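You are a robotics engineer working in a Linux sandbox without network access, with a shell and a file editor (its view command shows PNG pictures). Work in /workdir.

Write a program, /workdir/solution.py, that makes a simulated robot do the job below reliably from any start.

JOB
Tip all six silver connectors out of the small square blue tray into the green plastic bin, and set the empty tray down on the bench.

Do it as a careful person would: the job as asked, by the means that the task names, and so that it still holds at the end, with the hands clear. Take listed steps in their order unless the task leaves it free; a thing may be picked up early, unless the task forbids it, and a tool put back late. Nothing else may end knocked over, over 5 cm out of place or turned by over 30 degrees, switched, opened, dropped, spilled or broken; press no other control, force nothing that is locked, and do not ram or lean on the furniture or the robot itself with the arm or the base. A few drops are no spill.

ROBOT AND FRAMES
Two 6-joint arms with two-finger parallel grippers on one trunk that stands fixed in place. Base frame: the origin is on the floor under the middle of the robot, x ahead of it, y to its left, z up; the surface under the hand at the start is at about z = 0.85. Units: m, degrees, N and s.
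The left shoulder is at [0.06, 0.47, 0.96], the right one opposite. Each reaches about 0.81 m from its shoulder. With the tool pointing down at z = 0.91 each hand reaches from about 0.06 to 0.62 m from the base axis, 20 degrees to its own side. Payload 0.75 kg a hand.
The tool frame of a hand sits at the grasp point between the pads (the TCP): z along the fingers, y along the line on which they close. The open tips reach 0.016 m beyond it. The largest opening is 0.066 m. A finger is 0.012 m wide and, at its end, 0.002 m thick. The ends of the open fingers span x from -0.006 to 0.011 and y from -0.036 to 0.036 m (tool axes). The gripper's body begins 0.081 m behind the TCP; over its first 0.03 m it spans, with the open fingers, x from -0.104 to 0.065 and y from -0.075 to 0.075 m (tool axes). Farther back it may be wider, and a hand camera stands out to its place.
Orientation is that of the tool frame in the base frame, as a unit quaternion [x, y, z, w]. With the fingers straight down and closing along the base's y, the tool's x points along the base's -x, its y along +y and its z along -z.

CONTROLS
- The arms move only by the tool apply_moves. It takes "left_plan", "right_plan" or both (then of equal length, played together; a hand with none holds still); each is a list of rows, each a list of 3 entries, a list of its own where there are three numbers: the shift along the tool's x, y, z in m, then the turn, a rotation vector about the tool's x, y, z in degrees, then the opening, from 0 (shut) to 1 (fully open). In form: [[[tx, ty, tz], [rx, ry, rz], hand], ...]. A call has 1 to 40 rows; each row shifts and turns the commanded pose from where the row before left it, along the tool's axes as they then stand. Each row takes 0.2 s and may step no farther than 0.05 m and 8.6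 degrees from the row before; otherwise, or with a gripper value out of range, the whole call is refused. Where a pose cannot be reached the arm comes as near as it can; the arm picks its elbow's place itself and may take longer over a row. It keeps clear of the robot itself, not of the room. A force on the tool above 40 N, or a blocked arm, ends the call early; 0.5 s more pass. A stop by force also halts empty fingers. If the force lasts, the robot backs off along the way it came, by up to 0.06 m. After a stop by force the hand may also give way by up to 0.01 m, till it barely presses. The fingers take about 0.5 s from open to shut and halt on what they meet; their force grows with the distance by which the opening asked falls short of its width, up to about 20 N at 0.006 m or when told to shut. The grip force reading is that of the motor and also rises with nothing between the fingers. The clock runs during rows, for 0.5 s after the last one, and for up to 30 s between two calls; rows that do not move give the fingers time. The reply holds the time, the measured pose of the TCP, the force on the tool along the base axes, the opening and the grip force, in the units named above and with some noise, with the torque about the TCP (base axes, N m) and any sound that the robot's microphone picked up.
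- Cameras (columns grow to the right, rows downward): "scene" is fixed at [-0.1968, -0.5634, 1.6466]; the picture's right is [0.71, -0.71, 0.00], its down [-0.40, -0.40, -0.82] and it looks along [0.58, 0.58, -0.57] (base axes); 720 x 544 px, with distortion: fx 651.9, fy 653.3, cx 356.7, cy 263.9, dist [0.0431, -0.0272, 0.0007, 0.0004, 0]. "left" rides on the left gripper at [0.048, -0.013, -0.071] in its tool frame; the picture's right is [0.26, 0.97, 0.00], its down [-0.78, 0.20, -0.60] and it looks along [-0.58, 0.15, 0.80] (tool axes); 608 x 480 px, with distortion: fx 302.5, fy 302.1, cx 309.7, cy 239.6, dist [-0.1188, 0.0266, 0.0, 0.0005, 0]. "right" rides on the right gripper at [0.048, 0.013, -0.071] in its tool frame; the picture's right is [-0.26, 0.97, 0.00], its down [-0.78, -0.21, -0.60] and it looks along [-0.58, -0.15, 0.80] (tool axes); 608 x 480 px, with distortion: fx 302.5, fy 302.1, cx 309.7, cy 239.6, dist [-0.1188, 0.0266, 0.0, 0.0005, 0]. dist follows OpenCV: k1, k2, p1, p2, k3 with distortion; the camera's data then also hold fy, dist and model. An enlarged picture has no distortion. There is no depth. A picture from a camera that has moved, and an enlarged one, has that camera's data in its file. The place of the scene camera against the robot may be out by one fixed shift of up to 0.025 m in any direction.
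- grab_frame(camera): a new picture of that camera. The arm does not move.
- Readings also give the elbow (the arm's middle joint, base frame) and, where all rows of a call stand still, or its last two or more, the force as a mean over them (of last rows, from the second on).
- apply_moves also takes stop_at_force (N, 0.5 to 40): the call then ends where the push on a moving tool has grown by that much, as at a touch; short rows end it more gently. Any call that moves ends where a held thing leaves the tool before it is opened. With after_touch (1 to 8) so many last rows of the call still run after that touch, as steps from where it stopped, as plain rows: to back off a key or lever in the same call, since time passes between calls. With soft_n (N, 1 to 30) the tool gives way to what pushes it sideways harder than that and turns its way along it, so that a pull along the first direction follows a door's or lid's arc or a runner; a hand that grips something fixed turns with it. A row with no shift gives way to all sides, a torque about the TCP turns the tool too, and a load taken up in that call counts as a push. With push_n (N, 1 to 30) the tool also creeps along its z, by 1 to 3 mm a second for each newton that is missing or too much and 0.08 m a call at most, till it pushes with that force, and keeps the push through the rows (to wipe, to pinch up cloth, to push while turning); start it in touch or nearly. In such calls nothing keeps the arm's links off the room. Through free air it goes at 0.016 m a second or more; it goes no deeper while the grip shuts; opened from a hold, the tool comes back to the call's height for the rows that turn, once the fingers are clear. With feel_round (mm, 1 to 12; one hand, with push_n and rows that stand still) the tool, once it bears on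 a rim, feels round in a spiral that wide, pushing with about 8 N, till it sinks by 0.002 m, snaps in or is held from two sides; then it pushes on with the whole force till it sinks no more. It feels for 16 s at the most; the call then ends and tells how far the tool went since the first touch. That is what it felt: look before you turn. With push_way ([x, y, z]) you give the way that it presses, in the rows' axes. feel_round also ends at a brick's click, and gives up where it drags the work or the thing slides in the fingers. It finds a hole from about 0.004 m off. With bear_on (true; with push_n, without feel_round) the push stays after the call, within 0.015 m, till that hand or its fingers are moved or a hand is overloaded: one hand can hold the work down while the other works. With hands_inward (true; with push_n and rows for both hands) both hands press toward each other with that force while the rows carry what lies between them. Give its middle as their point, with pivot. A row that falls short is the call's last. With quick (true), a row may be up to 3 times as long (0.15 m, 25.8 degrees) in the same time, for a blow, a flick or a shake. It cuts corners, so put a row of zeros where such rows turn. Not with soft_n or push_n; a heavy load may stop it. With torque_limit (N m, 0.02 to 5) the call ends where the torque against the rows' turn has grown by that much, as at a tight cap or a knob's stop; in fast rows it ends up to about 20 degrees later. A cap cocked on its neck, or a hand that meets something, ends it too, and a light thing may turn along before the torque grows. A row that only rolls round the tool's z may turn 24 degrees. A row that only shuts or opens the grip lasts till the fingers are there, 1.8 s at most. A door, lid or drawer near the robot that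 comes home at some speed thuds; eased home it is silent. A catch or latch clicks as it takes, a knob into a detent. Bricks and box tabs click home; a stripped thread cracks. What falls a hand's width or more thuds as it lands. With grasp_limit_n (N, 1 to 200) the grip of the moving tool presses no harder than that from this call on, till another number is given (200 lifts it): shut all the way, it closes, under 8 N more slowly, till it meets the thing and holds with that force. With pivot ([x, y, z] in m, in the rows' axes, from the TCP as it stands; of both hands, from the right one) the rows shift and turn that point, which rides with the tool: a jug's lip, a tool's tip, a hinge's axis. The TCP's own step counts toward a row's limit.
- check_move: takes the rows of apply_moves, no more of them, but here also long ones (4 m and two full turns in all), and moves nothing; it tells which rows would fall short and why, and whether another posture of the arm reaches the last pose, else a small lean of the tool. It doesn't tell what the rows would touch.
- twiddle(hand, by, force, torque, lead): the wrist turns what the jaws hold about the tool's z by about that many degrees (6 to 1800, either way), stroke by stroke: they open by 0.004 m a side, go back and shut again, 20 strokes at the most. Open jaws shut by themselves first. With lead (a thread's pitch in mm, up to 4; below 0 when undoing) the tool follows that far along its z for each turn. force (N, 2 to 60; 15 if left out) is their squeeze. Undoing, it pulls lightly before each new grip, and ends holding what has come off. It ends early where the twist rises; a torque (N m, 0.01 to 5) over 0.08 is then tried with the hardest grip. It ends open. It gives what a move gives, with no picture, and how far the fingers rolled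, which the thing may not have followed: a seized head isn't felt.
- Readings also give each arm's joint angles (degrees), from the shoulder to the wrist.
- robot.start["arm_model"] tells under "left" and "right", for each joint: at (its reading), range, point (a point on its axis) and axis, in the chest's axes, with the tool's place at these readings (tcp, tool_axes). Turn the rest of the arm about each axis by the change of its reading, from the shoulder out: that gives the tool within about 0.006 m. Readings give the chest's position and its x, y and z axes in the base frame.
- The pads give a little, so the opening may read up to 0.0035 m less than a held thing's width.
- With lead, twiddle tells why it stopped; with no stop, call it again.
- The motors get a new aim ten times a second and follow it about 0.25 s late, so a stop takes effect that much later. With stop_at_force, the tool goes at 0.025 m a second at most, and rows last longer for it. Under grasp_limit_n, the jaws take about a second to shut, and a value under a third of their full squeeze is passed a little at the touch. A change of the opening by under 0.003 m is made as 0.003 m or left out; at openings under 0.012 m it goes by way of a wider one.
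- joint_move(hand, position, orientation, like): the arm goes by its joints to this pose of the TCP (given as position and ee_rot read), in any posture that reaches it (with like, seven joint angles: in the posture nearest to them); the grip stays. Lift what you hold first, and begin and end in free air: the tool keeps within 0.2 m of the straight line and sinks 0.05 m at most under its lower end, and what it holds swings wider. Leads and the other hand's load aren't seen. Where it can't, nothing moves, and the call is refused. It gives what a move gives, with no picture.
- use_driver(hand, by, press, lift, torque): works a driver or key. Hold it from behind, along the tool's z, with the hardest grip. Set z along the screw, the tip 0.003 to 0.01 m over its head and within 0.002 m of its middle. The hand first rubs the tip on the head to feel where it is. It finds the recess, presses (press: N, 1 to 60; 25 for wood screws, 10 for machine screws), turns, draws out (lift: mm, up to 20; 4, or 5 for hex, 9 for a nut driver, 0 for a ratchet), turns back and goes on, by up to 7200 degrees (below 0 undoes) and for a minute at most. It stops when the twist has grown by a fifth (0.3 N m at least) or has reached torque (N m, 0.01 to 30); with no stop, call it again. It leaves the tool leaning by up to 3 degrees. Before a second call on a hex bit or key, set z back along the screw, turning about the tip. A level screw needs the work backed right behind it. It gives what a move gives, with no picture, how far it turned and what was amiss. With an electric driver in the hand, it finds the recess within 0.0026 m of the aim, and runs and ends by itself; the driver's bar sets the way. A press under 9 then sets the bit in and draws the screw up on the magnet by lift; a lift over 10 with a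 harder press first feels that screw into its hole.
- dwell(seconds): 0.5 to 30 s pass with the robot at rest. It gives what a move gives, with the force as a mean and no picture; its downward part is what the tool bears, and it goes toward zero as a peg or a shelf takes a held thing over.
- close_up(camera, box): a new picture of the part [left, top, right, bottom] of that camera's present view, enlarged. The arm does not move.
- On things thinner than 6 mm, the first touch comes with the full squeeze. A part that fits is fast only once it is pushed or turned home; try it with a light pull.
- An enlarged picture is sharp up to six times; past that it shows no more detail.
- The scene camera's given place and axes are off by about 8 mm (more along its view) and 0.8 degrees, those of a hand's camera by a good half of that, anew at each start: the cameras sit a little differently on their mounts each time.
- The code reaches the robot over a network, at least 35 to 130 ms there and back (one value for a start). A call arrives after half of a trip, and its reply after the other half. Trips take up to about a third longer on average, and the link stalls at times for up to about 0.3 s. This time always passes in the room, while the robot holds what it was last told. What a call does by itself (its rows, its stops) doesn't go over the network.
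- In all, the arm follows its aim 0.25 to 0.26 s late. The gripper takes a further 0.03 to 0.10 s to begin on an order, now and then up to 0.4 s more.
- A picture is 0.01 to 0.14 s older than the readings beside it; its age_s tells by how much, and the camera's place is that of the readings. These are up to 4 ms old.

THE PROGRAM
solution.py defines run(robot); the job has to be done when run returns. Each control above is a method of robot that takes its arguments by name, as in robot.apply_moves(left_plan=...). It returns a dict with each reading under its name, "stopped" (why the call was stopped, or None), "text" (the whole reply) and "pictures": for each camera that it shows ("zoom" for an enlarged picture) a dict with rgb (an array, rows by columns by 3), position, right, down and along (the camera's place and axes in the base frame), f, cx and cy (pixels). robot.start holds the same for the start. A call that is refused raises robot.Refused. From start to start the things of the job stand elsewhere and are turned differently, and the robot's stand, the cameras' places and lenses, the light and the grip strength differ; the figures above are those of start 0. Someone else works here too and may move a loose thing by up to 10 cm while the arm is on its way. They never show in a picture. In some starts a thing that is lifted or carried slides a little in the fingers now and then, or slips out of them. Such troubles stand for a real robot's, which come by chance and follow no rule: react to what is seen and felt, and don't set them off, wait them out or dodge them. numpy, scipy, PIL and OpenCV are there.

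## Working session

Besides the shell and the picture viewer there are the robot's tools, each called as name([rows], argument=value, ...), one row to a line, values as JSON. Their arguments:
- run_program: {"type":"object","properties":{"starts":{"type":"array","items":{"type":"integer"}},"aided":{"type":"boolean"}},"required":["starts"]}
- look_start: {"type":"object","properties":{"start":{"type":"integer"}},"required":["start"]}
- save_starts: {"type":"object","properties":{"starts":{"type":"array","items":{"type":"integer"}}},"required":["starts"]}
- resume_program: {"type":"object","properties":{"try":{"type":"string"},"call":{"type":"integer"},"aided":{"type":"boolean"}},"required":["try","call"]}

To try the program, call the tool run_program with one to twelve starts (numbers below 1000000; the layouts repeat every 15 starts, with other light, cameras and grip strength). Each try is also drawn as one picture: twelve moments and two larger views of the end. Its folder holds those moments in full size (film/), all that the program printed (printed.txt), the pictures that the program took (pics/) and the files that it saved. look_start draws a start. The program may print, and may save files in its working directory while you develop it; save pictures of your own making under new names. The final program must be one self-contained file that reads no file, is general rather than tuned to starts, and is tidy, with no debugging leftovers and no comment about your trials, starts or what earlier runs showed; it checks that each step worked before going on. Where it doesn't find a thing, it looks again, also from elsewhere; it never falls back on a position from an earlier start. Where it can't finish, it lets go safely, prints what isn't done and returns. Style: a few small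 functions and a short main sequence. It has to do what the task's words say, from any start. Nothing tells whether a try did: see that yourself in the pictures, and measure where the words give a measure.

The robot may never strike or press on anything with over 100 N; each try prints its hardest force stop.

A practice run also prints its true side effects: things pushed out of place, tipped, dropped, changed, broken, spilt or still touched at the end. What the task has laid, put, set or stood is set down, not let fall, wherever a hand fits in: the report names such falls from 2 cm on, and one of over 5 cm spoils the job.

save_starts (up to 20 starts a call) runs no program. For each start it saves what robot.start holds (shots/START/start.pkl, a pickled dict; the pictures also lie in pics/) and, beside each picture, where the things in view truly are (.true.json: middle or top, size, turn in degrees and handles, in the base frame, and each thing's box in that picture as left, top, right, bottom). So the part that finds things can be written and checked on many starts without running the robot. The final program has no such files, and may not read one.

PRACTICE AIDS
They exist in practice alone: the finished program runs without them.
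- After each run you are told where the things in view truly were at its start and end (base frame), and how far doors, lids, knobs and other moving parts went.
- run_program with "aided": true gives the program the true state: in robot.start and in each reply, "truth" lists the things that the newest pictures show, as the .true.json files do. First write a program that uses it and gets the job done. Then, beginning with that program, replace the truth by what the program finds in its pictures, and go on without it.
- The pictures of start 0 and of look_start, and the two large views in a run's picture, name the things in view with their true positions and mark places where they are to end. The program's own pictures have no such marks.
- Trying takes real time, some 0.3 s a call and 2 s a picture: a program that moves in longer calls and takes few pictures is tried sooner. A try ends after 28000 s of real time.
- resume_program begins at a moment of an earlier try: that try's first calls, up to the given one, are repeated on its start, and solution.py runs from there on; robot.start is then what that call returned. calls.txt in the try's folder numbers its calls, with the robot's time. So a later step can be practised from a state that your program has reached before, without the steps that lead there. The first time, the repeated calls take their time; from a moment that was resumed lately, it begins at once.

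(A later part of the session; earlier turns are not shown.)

run_program(starts=[11,18,20,21,22,23,24,25,26,27])

```text
start 11: the program ran to its end; ended at 63 s after 40 calls; force stops 0; side effects: none; picture: runs/010_start11/film.png
truly, at the start (base frame, m): screws tray middle [0.4, -0.15, 0.858], turned -180.0 degrees; returns bin middle [0.395, 0.073, 0.905], turned 88.0 degrees; camera connector middle [0.425, -0.128, 0.867], turned -180.0 degrees; camera connector middle [0.4, -0.128, 0.867], turned -180.0 degrees; camera connector middle [0.375, -0.128, 0.867], turned -180.0 degrees; camera connector middle [0.425, -0.172, 0.867], turned -180.0 degrees; camera connector middle [0.4, -0.172, 0.867], turned -180.0 degrees; camera connector middle [0.375, -0.172, 0.867], turned -180.0 degrees; charger box middle [0.565, 0.395, 0.91], turned -86.0 degrees; solid state drive box middle [0.557, -0.455, 0.861], turned 0.0 degrees; mouse box middle [0.57, 0.545, 0.875], turned 0.0 degrees; hub box middle [0.565, -0.615, 0.865], turned -90.0 degrees; battery box middle [0.565, 0.285, 0.877], turned -96.0 degrees; scan station power switch middle [0.643, -0.465, 0.892], turned to 50.0 degrees (shut 0.0, open 50.0)
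truly, at the end (base frame, m): screws tray middle [0.401, -0.145, 0.858], turned -179.0 degrees; returns bin middle [0.395, 0.073, 0.905], turned 88.0 degrees; camera connector middle [0.452, 0.084, 0.86], turned -87.0 degrees; camera connector middle [0.479, 0.025, 0.86], turned 9.0 degrees; camera connector middle [0.459, 0.038, 0.86], turned 33.0 degrees; camera connector middle [0.475, 0.122, 0.86], turned 136.0 degrees; camera connector middle [0.388, 0.093, 0.867], turned 114.0 degrees; camera connector middle [0.39, 0.047, 0.86], turned -91.0 degrees; charger box middle [0.565, 0.395, 0.91], turned -86.0 degrees; solid state drive box middle [0.557, -0.455, 0.861], turned 0.0 degrees; hub box middle [0.565, -0.615, 0.865], turned -90.0 degrees; battery box middle [0.565, 0.285, 0.877], turned -96.0 degrees; scan station power switch middle [0.643, -0.465, 0.892], turned to 50.0 degrees (shut 0.0, open 50.0)
truly, parts that move: scan station power switch turns from 0 (shut) to 50 (open) degrees: 50 at the start, 50 to 50 on the way, 50 at the end; parcel scale power switch turns from 0 (shut) to 50 (open) degrees: 50 at the start, 50 to 50 on the way, 50 at the end; parcel scale tare key slides from 0 (shut) to 4 (open) mm: -0 at the start, -0 to -0 on the way, -0 at the end; stock terminal 0 key slides from 0 (shut) to 4 (open) mm: -0 at the start, -0 to -0 on the way, -0 at the end; stock terminal 1 key slides from 0 (shut) to 4 (open) mm: -0 at the start, -0 to -0 on the way, -0 at the end; stock terminal 2 key slides from 0 (shut) to 4 (open) mm: -0 at the start, -0 to -0 on the way, -0 at the end; stock terminal 4 key slides from 0 (shut) to 4 (open) mm: -0 at the start, -0 to -0 on the way, -0 at the end; stock terminal 5 key slides from 0 (shut) to 4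 (open) mm: -0 at the start, -0 to -0 on the way, -0 at the end
Done

start 18: the program ran to its end; ended at 62 s after 42 calls; force stops 0; side effects: none; picture: runs/010_start18/film.png
truly, at the start (base frame, m): screws tray middle [0.4, -0.05, 0.858], turned -180.0 degrees; returns bin middle [0.398, 0.166, 0.905], turned 179.0 degrees; camera connector middle [0.425, -0.028, 0.867], turned -180.0 degrees; camera connector middle [0.4, -0.028, 0.867], turned -180.0 degrees; camera connector middle [0.375, -0.028, 0.867], turned -180.0 degrees; camera connector middle [0.425, -0.072, 0.867], turned -180.0 degrees; camera connector middle [0.4, -0.072, 0.867], turned -180.0 degrees; camera connector middle [0.375, -0.072, 0.867], turned -180.0 degrees; charger box middle [0.565, 0.495, 0.91], turned -86.0 degrees; battery box middle [0.565, 0.385, 0.877], turned -96.0 degrees; hub box middle [0.565, -0.515, 0.865], turned -90.0 degrees; solid state drive box middle [0.557, -0.355, 0.861], turned 0.0 degrees; mouse box middle [0.57, 0.645, 0.875], turned 0.0 degrees; packed stamp middle [0.535, -0.715, 0.883], turned -90.0 degrees; memory stick box middle [0.558, 0.275, 0.858], turned 0.0 degrees; scan station power switch middle [0.643, -0.365, 0.892], turned to 50.0 degrees (shut 0.0, open 50.0)
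truly, at the end (base frame, m): screws tray middle [0.399, -0.049, 0.858], turned -179.0 degrees; returns bin middle [0.398, 0.166, 0.905], turned 179.0 degrees; camera connector middle [0.392, 0.212, 0.86], turned -91.0 degrees; camera connector middle [0.459, 0.166, 0.86], turned -12.0 degrees; camera connector middle [0.353, 0.097, 0.867], turned -1.0 degrees; camera connector middle [0.342, 0.225, 0.86], turned 28.0 degrees; camera connector middle [0.402, 0.174, 0.86], turned -52.0 degrees; camera connector middle [0.342, 0.19, 0.86], turned 7.0 degrees; charger box middle [0.565, 0.495, 0.91], turned -86.0 degrees; hub box middle [0.565, -0.515, 0.865], turned -90.0 degrees; battery box middle [0.565, 0.385, 0.877], turned -96.0 degrees; solid state drive box middle [0.557, -0.355, 0.861], turned 0.0 degrees; mouse box middle [0.57, 0.645, 0.875], turned 0.0 degrees; packed stamp middle [0.535, -0.715, 0.883], turned -90.0 degrees; memory stick box middle [0.558, 0.275, 0.858], turned 0.0 degrees; scan station power switch middle [0.643, -0.365, 0.892], turned to 50.0 degrees (shut 0.0, open 50.0)
truly, parts that move: scan station power switch turns from 0 (shut) to 50 (open) degrees: 50 at the start, 50 to 50 on the way, 50 at the end; order carton first long flap turns from 0 (shut) to 105 (open) degrees: 100.6 at the start, 100.6 to 100.6 on the way, 100.6 at the end; parcel scale power switch turns from 0 (shut) to 50 (open) degrees: 50 at the start, 50 to 50 on the way, 50 at the end; parcel scale tare key slides from 0 (shut) to 4 (open) mm: -0 at the start, -0 to -0 on the way, -0 at the end; stock terminal 0 key slides from 0 (shut) to 4 (open) mm: -0 at the start, -0 to -0 on the way, -0 at the end; stock terminal 1 key slides from 0 (shut) to 4 (open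) mm: -0 at the start, -0 to -0 on the way, -0 at the end; stock terminal 2 key slides from 0 (shut) to 4 (open) mm: -0 at the start, -0 to -0 on the way, -0 at the end; stock terminal 4 key slides from 0 (shut) to 4 (open) mm: -0 at the start, -0 to -0 on the way, -0 at the end
Done

start 20: the program ran to its end; ended at 62 s after 38 calls; force stops 0; side effects: none; picture: runs/010_start20/film.png
truly, at the start (base frame, m): screws tray middle [0.4, -0.1, 0.858], turned -180.0 degrees; returns bin middle [0.362, 0.12, 0.905], turned 7.0 degrees; camera connector middle [0.425, -0.078, 0.867], turned -180.0 degrees; camera connector middle [0.4, -0.078, 0.867], turned -180.0 degrees; camera connector middle [0.375, -0.078, 0.867], turned -180.0 degrees; camera connector middle [0.425, -0.122, 0.867], turned -180.0 degrees; camera connector middle [0.4, -0.122, 0.867], turned -180.0 degrees; camera connector middle [0.375, -0.122, 0.867], turned -180.0 degrees; charger box middle [0.565, 0.445, 0.91], turned -86.0 degrees; solid state drive box middle [0.557, -0.405, 0.861], turned 0.0 degrees; hub box middle [0.565, -0.565, 0.865], turned -90.0 degrees; battery box middle [0.565, 0.335, 0.877], turned -96.0 degrees; mouse box middle [0.57, 0.595, 0.875], turned 0.0 degrees; scan station power switch middle [0.643, -0.415, 0.892], turned to 50.0 degrees (shut 0.0, open 50.0)
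truly, at the end (base frame, m): screws tray middle [0.403, -0.098, 0.858], turned -179.0 degrees; returns bin middle [0.362, 0.12, 0.905], turned 7.0 degrees; camera connector middle [0.356, 0.152, 0.86], turned 97.0 degrees; camera connector middle [0.438, 0.058, 0.86], turned -83.0 degrees; camera connector middle [0.33, 0.14, 0.86], turned 74.0 degrees; camera connector middle [0.284, 0.159, 0.867], turned 102.0 degrees; camera connector middle [0.407, 0.148, 0.86], turned -112.0 degrees; camera connector middle [0.406, 0.067, 0.86], turned 73.0 degrees; charger box middle [0.565, 0.445, 0.91], turned -86.0 degrees; solid state drive box middle [0.557, -0.405, 0.861], turned 0.0 degrees; hub box middle [0.565, -0.565, 0.865], turned -90.0 degrees; battery box middle [0.565, 0.335, 0.877], turned -96.0 degrees; mouse box middle [0.57, 0.595, 0.875], turned 0.0 degrees; scan station power switch middle [0.643, -0.415, 0.892], turned to 50.0 degrees (shut 0.0, open 50.0)
truly, parts that move: scan station power switch turns from 0 (shut) to 50 (open) degrees: 50 at the start, 50 to 50 on the way, 50 at the end; parcel scale power switch turns from 0 (shut) to 50 (open) degrees: 50 at the start, 50 to 50 on the way, 50 at the end; order carton first long flap turns from 0 (shut) to 105 (open) degrees: 100.6 at the start, 100.6 to 100.6 on the way, 100.6 at the end; order carton second end flap turns from 0 (shut) to 105 (open) degrees: 109.5 at the start, 109.5 to 109.5 on the way, 109.5 at the end; parcel scale tare key slides from 0 (shut) to 4 (open) mm: -0 at the start, -0 to -0 on the way, -0 at the end; order carton first end flap turns from 0 (shut) to 105 (open) degrees: 109.6 at the start, 109.6 to 109.6 on the way, 109.6 at the end
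Done

start 21: the program ran to its end; ended at 61 s after 38 calls; force stops 0; side effects: none; picture: runs/010_start21/film.png
truly, at the start (base frame, m): screws tray middle [0.35, -0.15, 0.858], turned -180.0 degrees; returns bin middle [0.328, 0.168, 0.905], turned -34.0 degrees; camera connector middle [0.375, -0.128, 0.867], turned -180.0 degrees; camera connector middle [0.35, -0.128, 0.867], turned -180.0 degrees; camera connector middle [0.325, -0.128, 0.867], turned -180.0 degrees; camera connector middle [0.375, -0.172, 0.867], turned -180.0 degrees; camera connector middle [0.35, -0.172, 0.867], turned -180.0 degrees; camera connector middle [0.325, -0.172, 0.867], turned -180.0 degrees; charger box middle [0.515, 0.395, 0.91], turned -86.0 degrees; solid state drive box middle [0.507, -0.455, 0.861], turned 0.0 degrees; mouse box middle [0.52, 0.545, 0.875], turned 0.0 degrees; hub box middle [0.515, -0.615, 0.865], turned -90.0 degrees; scan station power switch middle [0.593, -0.465, 0.892], turned to 50.0 degrees (shut 0.0, open 50.0); battery box middle [0.515, 0.285, 0.877], turned -96.0 degrees; label printer power switch middle [0.636, 0.447, 0.901], turned to 50.0 degrees (shut 0.0, open 50.0); label printer return key middle [0.62, 0.57, 0.886], slid to -0.0 (shut 0.0, open 0.004)
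truly, at the end (base frame, m): screws tray middle [0.354, -0.147, 0.858], turned -180.0 degrees; returns bin middle [0.329, 0.168, 0.905], turned -34.0 degrees; camera connector middle [0.432, 0.189, 0.867], turned -160.0 degrees; camera connector middle [0.377, 0.136, 0.86], turned -178.0 degrees; camera connector middle [0.398, 0.184, 0.86], turned -104.0 degrees; camera connector middle [0.395, 0.224, 0.86], turned -140.0 degrees; camera connector middle [0.338, 0.116, 0.86], turned 149.0 degrees; camera connector middle [0.315, 0.078, 0.867], turned -96.0 degrees; charger box middle [0.515, 0.395, 0.91], turned -86.0 degrees; solid state drive box middle [0.507, -0.455, 0.861], turned 0.0 degrees; mouse box middle [0.52, 0.545, 0.875], turned 0.0 degrees; hub box middle [0.515, -0.615, 0.865], turned -90.0 degrees; scan station power switch middle [0.593, -0.465, 0.892], turned to 50.0 degrees (shut 0.0, open 50.0); battery box middle [0.515, 0.285, 0.877], turned -96.0 degrees; label printer power switch middle [0.636, 0.447, 0.901], turned to 50.0 degrees (shut 0.0, open 50.0); label printer return key middle [0.62, 0.57, 0.886], slid to -0.0 (shut 0.0, open 0.004)
truly, parts that move: scan station power switch turns from 0 (shut) to 50 (open) degrees: 50 at the start, 50 to 50 on the way, 50 at the end; label printer power switch turns from 0 (shut) to 50 (open) degrees: 50 at the start, 50 to 50 on the way, 50 at the end; label printer return key slides from 0 (shut) to 4 (open) mm: -0 at the start, -0 to -0 on the way, -0 at the end; parcel scale power switch turns from 0 (shut) to 50 (open) degrees: 50 at the start, 50 to 50 on the way, 50 at the end; order carton first long flap turns from 0 (shut) to 105 (open) degrees: 100.6 at the start, 100.6 to 100.6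 on the way, 100.6 at the end; order carton second end flap turns from 0 (shut) to 105 (open) degrees: 109.5 at the start, 109.5 to 109.5 on the way, 109.5 at the end; parcel scale tare key slides from 0 (shut) to 4 (open) mm: -0 at the start, -0 to -0 on the way, -0 at the end; order carton first end flap turns from 0 (shut) to 105 (open) degrees: 109.6 at the start, 109.6 to 109.6 on the way, 109.6 at the end
Done

start 22: the program ran to its end; ended at 79 s after 53 calls; force stops 0; side effects: none; picture: runs/010_start22/film.png
truly, at the start (base frame, m): screws tray middle [0.45, -0.15, 0.858], turned -180.0 degrees; returns bin middle [0.394, 0.077, 0.905], turned 109.0 degrees; camera connector middle [0.475, -0.128, 0.867], turned -180.0 degrees; camera connector middle [0.45, -0.128, 0.867], turned -180.0 degrees; camera connector middle [0.425, -0.128, 0.867], turned -180.0 degrees; camera connector middle [0.475, -0.172, 0.867], turned -180.0 degrees; camera connector middle [0.45, -0.172, 0.867], turned -180.0 degrees; camera connector middle [0.425, -0.172, 0.867], turned -180.0 degrees; charger box middle [0.615, 0.395, 0.91], turned -86.0 degrees; solid state drive box middle [0.607, -0.455, 0.861], turned 0.0 degrees; mouse box middle [0.62, 0.545, 0.875], turned 0.0 degrees
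truly, at the end (base frame, m): screws tray middle [0.453, -0.174, 0.858], turned -176.0 degrees; returns bin middle [0.394, 0.076, 0.905], turned 110.0 degrees; camera connector middle [0.387, 0.087, 0.86], turned 55.0 degrees; camera connector middle [0.346, 0.084, 0.867], turned -50.0 degrees; camera connector middle [0.357, 0.12, 0.86], turned -175.0 degrees; camera connector middle [0.361, 0.062, 0.86], turned -114.0 degrees; camera connector middle [0.396, 0.039, 0.86], turned 167.0 degrees; camera connector middle [0.333, 0.076, 0.86], turned 167.0 degrees; charger box middle [0.615, 0.395, 0.91], turned -86.0 degrees; mouse box middle [0.62, 0.545, 0.875], turned 0.0 degrees; solid state drive box middle [0.607, -0.455, 0.861], turned 0.0 degrees
truly, parts that move: parcel scale power switch turns from 0 (shut) to 50 (open) degrees: 50 at the start, 50 to 50 on the way, 50 at the end; order carton first long flap turns from 0 (shut) to 105 (open) degrees: 100.6 at the start, 100.6 to 100.6 on the way, 100.6 at the end; scan station power switch turns from 0 (shut) to 50 (open) degrees: 50 at the start, 50 to 50 on the way, 50 at the end; order carton second end flap turns from 0 (shut) to 105 (open) degrees: 109.5 at the start, 109.5 to 109.5 on the way, 109.5 at the end; parcel scale tare key slides from 0 (shut) to 4 (open) mm: -0 at the start, -0 to -0 on the way, -0 at the end; order carton first end flap turns from 0 (shut) to 105 (open) degrees: 109.6 at the start, 109.6 to 109.6 on the way, 109.6 at the end
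Looking again: stopped in row 8 (right hand): the held thing left the tool; the commanded pose is now the measured one
Done

start 23: the program ran to its end; ended at 102 s after 68 calls; force stops 0; side effects: none; picture: runs/010_start23/film.png
truly, at the start (base frame, m): screws tray middle [0.45, -0.15, 0.858], turned -180.0 degrees; returns bin middle [0.436, 0.057, 0.905], turned -103.0 degrees; camera connector middle [0.475, -0.128, 0.867], turned -180.0 degrees; camera connector middle [0.45, -0.128, 0.867], turned -180.0 degrees; camera connector middle [0.425, -0.128, 0.867], turned -180.0 degrees; camera connector middle [0.475, -0.172, 0.867], turned -180.0 degrees; camera connector middle [0.45, -0.172, 0.867], turned -180.0 degrees; camera connector middle [0.425, -0.172, 0.867], turned -180.0 degrees; charger box middle [0.615, 0.395, 0.91], turned -86.0 degrees; solid state drive box middle [0.607, -0.455, 0.861], turned 0.0 degrees; mouse box middle [0.62, 0.545, 0.875], turned 0.0 degrees
truly, at the end (base frame, m): screws tray middle [0.454, -0.175, 0.858], turned 178.0 degrees; returns bin middle [0.435, 0.057, 0.905], turned -102.0 degrees; camera connector middle [0.445, 0.0, 0.86], turned 39.0 degrees; camera connector middle [0.418, 0.098, 0.86], turned 50.0 degrees; camera connector middle [0.423, 0.123, 0.86], turned 34.0 degrees; camera connector middle [0.439, 0.033, 0.86], turned 124.0 degrees; camera connector middle [0.37, 0.053, 0.86], turned -15.0 degrees; camera connector middle [0.375, 0.126, 0.86], turned -20.0 degrees; charger box middle [0.615, 0.395, 0.91], turned -86.0 degrees; solid state drive box middle [0.607, -0.455, 0.861], turned 0.0 degrees; mouse box middle [0.62, 0.545, 0.875], turned 0.0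 degrees; hub box middle [0.615, -0.615, 0.865], turned -90.0 degrees
truly, parts that move: parcel scale power switch turns from 0 (shut) to 50 (open) degrees: 50 at the start, 50 to 50 on the way, 50 at the end; order carton first long flap turns from 0 (shut) to 105 (open) degrees: 100.6 at the start, 100.6 to 100.6 on the way, 100.6 at the end; order carton second end flap turns from 0 (shut) to 105 (open) degrees: 109.5 at the start, 109.5 to 109.5 on the way, 109.5 at the end; scan station power switch turns from 0 (shut) to 50 (open) degrees: 50 at the start, 50 to 50 on the way, 50 at the end; parcel scale tare key slides from 0 (shut) to 4 (open) mm: -0 at the start, -0 to -0 on the way, -0 at the end; order carton first end flap turns from 0 (shut) to 105 (open) degrees: 109.6 at the start, 109.6 to 109.6 on the way, 109.6 at the end
Looking again: stopped in row 7 (right hand): the held thing left the tool; the commanded pose is now the measured one
Looking again: stopped in row 6 (right hand): the held thing left the tool; the commanded pose is now the measured one
Done

start 24: the program ran to its end; ended at 104 s after 74 calls; force stops 0; side effects: none; picture: runs/010_start24/film.png
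truly, at the start (base frame, m): screws tray middle [0.4, -0.1, 0.858], turned -180.0 degrees; returns bin middle [0.377, 0.141, 0.905], turned -7.0 degrees; camera connector middle [0.425, -0.078, 0.867], turned -180.0 degrees; camera connector middle [0.4, -0.078, 0.867], turned -180.0 degrees; camera connector middle [0.375, -0.078, 0.867], turned -180.0 degrees; camera connector middle [0.425, -0.122, 0.867], turned -180.0 degrees; camera connector middle [0.4, -0.122, 0.867], turned -180.0 degrees; camera connector middle [0.375, -0.122, 0.867], turned -180.0 degrees; charger box middle [0.565, 0.445, 0.91], turned -86.0 degrees; solid state drive box middle [0.557, -0.405, 0.861], turned 0.0 degrees; hub box middle [0.565, -0.565, 0.865], turned -90.0 degrees; battery box middle [0.565, 0.335, 0.877], turned -96.0 degrees; mouse box middle [0.57, 0.595, 0.875], turned 0.0 degrees; scan station power switch middle [0.643, -0.415, 0.892], turned to 50.0 degrees (shut 0.0, open 50.0)
truly, at the end (base frame, m): screws tray middle [0.397, -0.118, 0.858], turned 180.0 degrees; returns bin middle [0.377, 0.141, 0.905], turned -7.0 degrees; camera connector middle [0.402, 0.2, 0.86], turned -27.0 degrees; camera connector middle [0.438, 0.116, 0.86], turned -119.0 degrees; camera connector middle [0.355, 0.088, 0.86], turned 174.0 degrees; camera connector middle [0.33, 0.132, 0.86], turned 80.0 degrees; camera connector middle [0.318, 0.111, 0.86], turned 66.0 degrees; camera connector middle [0.387, 0.221, 0.86], turned 27.0 degrees; charger box middle [0.565, 0.445, 0.91], turned -86.0 degrees; solid state drive box middle [0.557, -0.405, 0.861], turned 0.0 degrees; hub box middle [0.565, -0.565, 0.865], turned -90.0 degrees; battery box middle [0.565, 0.335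, 0.877], turned -96.0 degrees; mouse box middle [0.57, 0.595, 0.875], turned 0.0 degrees; scan station power switch middle [0.643, -0.415, 0.892], turned to 50.0 degrees (shut 0.0, open 50.0)
truly, parts that move: scan station power switch turns from 0 (shut) to 50 (open) degrees: 50 at the start, 50 to 50 on the way, 50 at the end; parcel scale power switch turns from 0 (shut) to 50 (open) degrees: 50 at the start, 50 to 50 on the way, 50 at the end; order carton first long flap turns from 0 (shut) to 105 (open) degrees: 100.6 at the start, 100.6 to 100.6 on the way, 100.6 at the end; order carton second end flap turns from 0 (shut) to 105 (open) degrees: 109.5 at the start, 109.5 to 109.5 on the way, 109.5 at the end; parcel scale tare key slides from 0 (shut) to 4 (open) mm: -0 at the start, -0 to -0 on the way, -0 at the end; order carton first end flap turns from 0 (shut) to 105 (open) degrees: 109.6 at the start, 109.6 to 109.6 on the way, 109.6 at the end
Looking again: stopped in row 8 (right hand): the held thing left the tool; the commanded pose is now the measured one
Looking again: stopped in row 5 (right hand): the held thing left the tool; the commanded pose is now the measured one
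Looking again: the tray is no longer where it was
Done

start 25: the program ran to its end; ended at 61 s after 38 calls; force stops 0; side effects: none; picture: runs/010_start25/film.png
truly, at the start (base frame, m): screws tray middle [0.4, -0.15, 0.858], turned -180.0 degrees; returns bin middle [0.387, 0.109, 0.905], turned 90.0 degrees; camera connector middle [0.425, -0.128, 0.867], turned -180.0 degrees; camera connector middle [0.4, -0.128, 0.867], turned -180.0 degrees; camera connector middle [0.375, -0.128, 0.867], turned -180.0 degrees; camera connector middle [0.425, -0.172, 0.867], turned -180.0 degrees; camera connector middle [0.4, -0.172, 0.867], turned -180.0 degrees; camera connector middle [0.375, -0.172, 0.867], turned -180.0 degrees; charger box middle [0.565, 0.395, 0.91], turned -86.0 degrees; solid state drive box middle [0.557, -0.455, 0.861], turned 0.0 degrees; mouse box middle [0.57, 0.545, 0.875], turned 0.0 degrees; hub box middle [0.565, -0.615, 0.865], turned -90.0 degrees; battery box middle [0.565, 0.285, 0.877], turned -96.0 degrees; scan station power switch middle [0.643, -0.465, 0.892], turned to 50.0 degrees (shut 0.0, open 50.0)
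truly, at the end (base frame, m): screws tray middle [0.401, -0.145, 0.858], turned -180.0 degrees; returns bin middle [0.387, 0.109, 0.905], turned 90.0 degrees; camera connector middle [0.414, 0.11, 0.867], turned -123.0 degrees; camera connector middle [0.363, 0.161, 0.86], turned 146.0 degrees; camera connector middle [0.349, 0.041, 0.86], turned 135.0 degrees; camera connector middle [0.421, 0.132, 0.86], turned 142.0 degrees; camera connector middle [0.344, 0.148, 0.86], turned -8.0 degrees; camera connector middle [0.423, 0.07, 0.86], turned -111.0 degrees; charger box middle [0.565, 0.395, 0.91], turned -86.0 degrees; solid state drive box middle [0.557, -0.455, 0.861], turned 0.0 degrees; mouse box middle [0.57, 0.545, 0.875], turned 0.0 degrees; hub box middle [0.565, -0.615, 0.865], turned -90.0 degrees; battery box middle [0.565, 0.285, 0.877], turned -96.0 degrees; scan station power switch middle [0.643, -0.465, 0.892], turned to 50.0 degrees (shut 0.0, open 50.0)
truly, parts that move: scan station power switch turns from 0 (shut) to 50 (open) degrees: 50 at the start, 50 to 50 on the way, 50 at the end; order carton first long flap turns from 0 (shut) to 105 (open) degrees: 100.6 at the start, 100.6 to 100.6 on the way, 100.6 at the end; order carton second end flap turns from 0 (shut) to 105 (open) degrees: 109.5 at the start, 109.5 to 109.5 on the way, 109.5 at the end; parcel scale power switch turns from 0 (shut) to 50 (open) degrees: 50 at the start, 50 to 50 on the way, 50 at the end; parcel scale tare key slides from 0 (shut) to 4 (open) mm: -0 at the start, -0 to -0 on the way, -0 at the end; order carton first end flap turns from 0 (shut) to 105 (open) degrees: 109.6 at the start, 109.6 to 109.6 on the way, 109.6 at the end
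Done

start 26: the program ran to its end; ended at 79 s after 53 calls; force stops 0; side effects: none; picture: runs/010_start26/film.png
truly, at the start (base frame, m): screws tray middle [0.4, -0.15, 0.858], turned -180.0 degrees; returns bin middle [0.395, 0.073, 0.905], turned 88.0 degrees; camera connector middle [0.425, -0.128, 0.867], turned -180.0 degrees; camera connector middle [0.4, -0.128, 0.867], turned -180.0 degrees; camera connector middle [0.375, -0.128, 0.867], turned -180.0 degrees; camera connector middle [0.425, -0.172, 0.867], turned -180.0 degrees; camera connector middle [0.4, -0.172, 0.867], turned -180.0 degrees; camera connector middle [0.375, -0.172, 0.867], turned -180.0 degrees; charger box middle [0.565, 0.395, 0.91], turned -86.0 degrees; solid state drive box middle [0.557, -0.455, 0.861], turned 0.0 degrees; mouse box middle [0.57, 0.545, 0.875], turned 0.0 degrees; hub box middle [0.565, -0.615, 0.865], turned -90.0 degrees; battery box middle [0.565, 0.285, 0.877], turned -96.0 degrees; scan station power switch middle [0.643, -0.465, 0.892], turned to 50.0 degrees (shut 0.0, open 50.0)
truly, at the end (base frame, m): screws tray middle [0.396, -0.147, 0.858], turned -178.0 degrees; returns bin middle [0.396, 0.073, 0.905], turned 88.0 degrees; camera connector middle [0.437, 0.079, 0.86], turned -179.0 degrees; camera connector middle [0.444, -0.004, 0.86], turned 95.0 degrees; camera connector middle [0.328, 0.07, 0.86], turned -180.0 degrees; camera connector middle [0.334, 0.115, 0.86], turned 163.0 degrees; camera connector middle [0.458, 0.059, 0.86], turned 83.0 degrees; camera connector middle [0.391, 0.043, 0.86], turned -66.0 degrees; charger box middle [0.565, 0.395, 0.91], turned -86.0 degrees; solid state drive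 box middle [0.557, -0.455, 0.861], turned 0.0 degrees; mouse box middle [0.57, 0.545, 0.875], turned 0.0 degrees; hub box middle [0.565, -0.615, 0.865], turned -90.0 degrees; battery box middle [0.565, 0.285, 0.877], turned -96.0 degrees; scan station power switch middle [0.643, -0.465, 0.892], turned to 50.0 degrees (shut 0.0, open 50.0)
truly, parts that move: scan station power switch turns from 0 (shut) to 50 (open) degrees: 50 at the start, 50 to 50 on the way, 50 at the end; parcel scale power switch turns from 0 (shut) to 50 (open) degrees: 50 at the start, 50 to 50 on the way, 50 at the end; order carton first long flap turns from 0 (shut) to 105 (open) degrees: 100.6 at the start, 100.6 to 100.6 on the way, 100.6 at the end; order carton second end flap turns from 0 (shut) to 105 (open) degrees: 109.5 at the start, 109.5 to 109.5 on the way, 109.5 at the end; parcel scale tare key slides from 0 (shut) to 4 (open) mm: -0 at the start, -0 to -0 on the way, -0 at the end; order carton first end flap turns from 0 (shut) to 105 (open) degrees: 109.6 at the start, 109.6 to 109.6 on the way, 109.6 at the end
Looking again: stopped in row 5 (right hand): the held thing left the tool; the commanded pose is now the measured one
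Done

start 27: the program ran to its end; ended at 63 s after 40 calls; force stops 0; side effects: none; picture: runs/010_start27/film.png
truly, at the start (base frame, m): screws tray middle [0.35, -0.1, 0.858], turned -180.0 degrees; returns bin middle [0.289, 0.197, 0.905], turned 12.0 degrees; camera connector middle [0.375, -0.078, 0.867], turned -180.0 degrees; camera connector middle [0.35, -0.078, 0.867], turned -180.0 degrees; camera connector middle [0.325, -0.078, 0.867], turned -180.0 degrees; camera connector middle [0.375, -0.122, 0.867], turned -180.0 degrees; camera connector middle [0.35, -0.122, 0.867], turned -180.0 degrees; camera connector middle [0.325, -0.122, 0.867], turned -180.0 degrees; solid state drive box middle [0.507, -0.405, 0.861], turned 0.0 degrees; hub box middle [0.515, -0.565, 0.865], turned -90.0 degrees; scan station power switch middle [0.593, -0.415, 0.892], turned to 50.0 degrees (shut 0.0, open 50.0); memory stick box middle [0.508, 0.225, 0.858], turned 0.0 degrees; adapter box middle [0.515, 0.025, 0.899], turned 0.0 degrees; battery box middle [0.515, 0.335, 0.877], turned -96.0 degrees; stock terminal 0 key middle [0.631, -0.559, 0.883], slid to -0.0 (shut 0.0, open 0.004); parcel scale power switch middle [0.595, 0.218, 0.894], turned to 50.0 degrees (shut 0.0, open 50.0)
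truly, at the end (base frame, m): screws tray middle [0.353, -0.096, 0.858], turned -179.0 degrees; returns bin middle [0.288, 0.197, 0.905], turned 11.0 degrees; camera connector middle [0.215, 0.224, 0.86], turned 98.0 degrees; camera connector middle [0.347, 0.173, 0.86], turned 99.0 degrees; camera connector middle [0.314, 0.124, 0.86], turned 169.0 degrees; camera connector middle [0.241, 0.276, 0.86], turned 105.0 degrees; camera connector middle [0.215, 0.24, 0.86], turned 102.0 degrees; camera connector middle [0.295, 0.145, 0.86], turned -124.0 degrees; solid state drive box middle [0.507, -0.405, 0.861], turned 0.0 degrees; hub box middle [0.515, -0.565, 0.865], turned -90.0 degrees; scan station power switch middle [0.593, -0.415, 0.892], turned to 50.0 degrees (shut 0.0, open 50.0); memory stick box middle [0.508, 0.225, 0.858], turned 0.0 degrees; adapter box middle [0.515, 0.025, 0.899], turned 0.0 degrees; battery box middle [0.515, 0.335, 0.877], turned -96.0 degrees; stock terminal 0 key middle [0.631, -0.559, 0.883], slid to -0.0 (shut 0.0, open 0.004); stock terminal 1 key middle [0.655, -0.53, 0.892], slid to -0.0 (shut 0.0, open 0.004)
truly, parts that move: scan station power switch turns from 0 (shut) to 50 (open) degrees: 50 at the start, 50 to 50 on the way, 50 at the end; stock terminal 0 key slides from 0 (shut) to 4 (open) mm: -0 at the start, -0 to -0 on the way, -0 at the end; parcel scale power switch turns from 0 (shut) to 50 (open) degrees: 50 at the start, 50 to 50 on the way, 50 at the end; stock terminal 1 key slides from 0 (shut) to 4 (open) mm: -0 at the start, -0 to -0 on the way, -0 at the end; order carton first long flap turns from 0 (shut) to 105 (open) degrees: 100.6 at the start, 100.6 to 100.6 on the way, 100.6 at the end;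 order carton second end flap turns from 0 (shut) to 105 (open) degrees: 109.5 at the start, 109.5 to 109.5 on the way, 109.5 at the end; order carton first end flap turns from 0 (shut) to 105 (open) degrees: 109.6 at the start, 109.6 to 109.6 on the way, 109.6 at the end
Done
```

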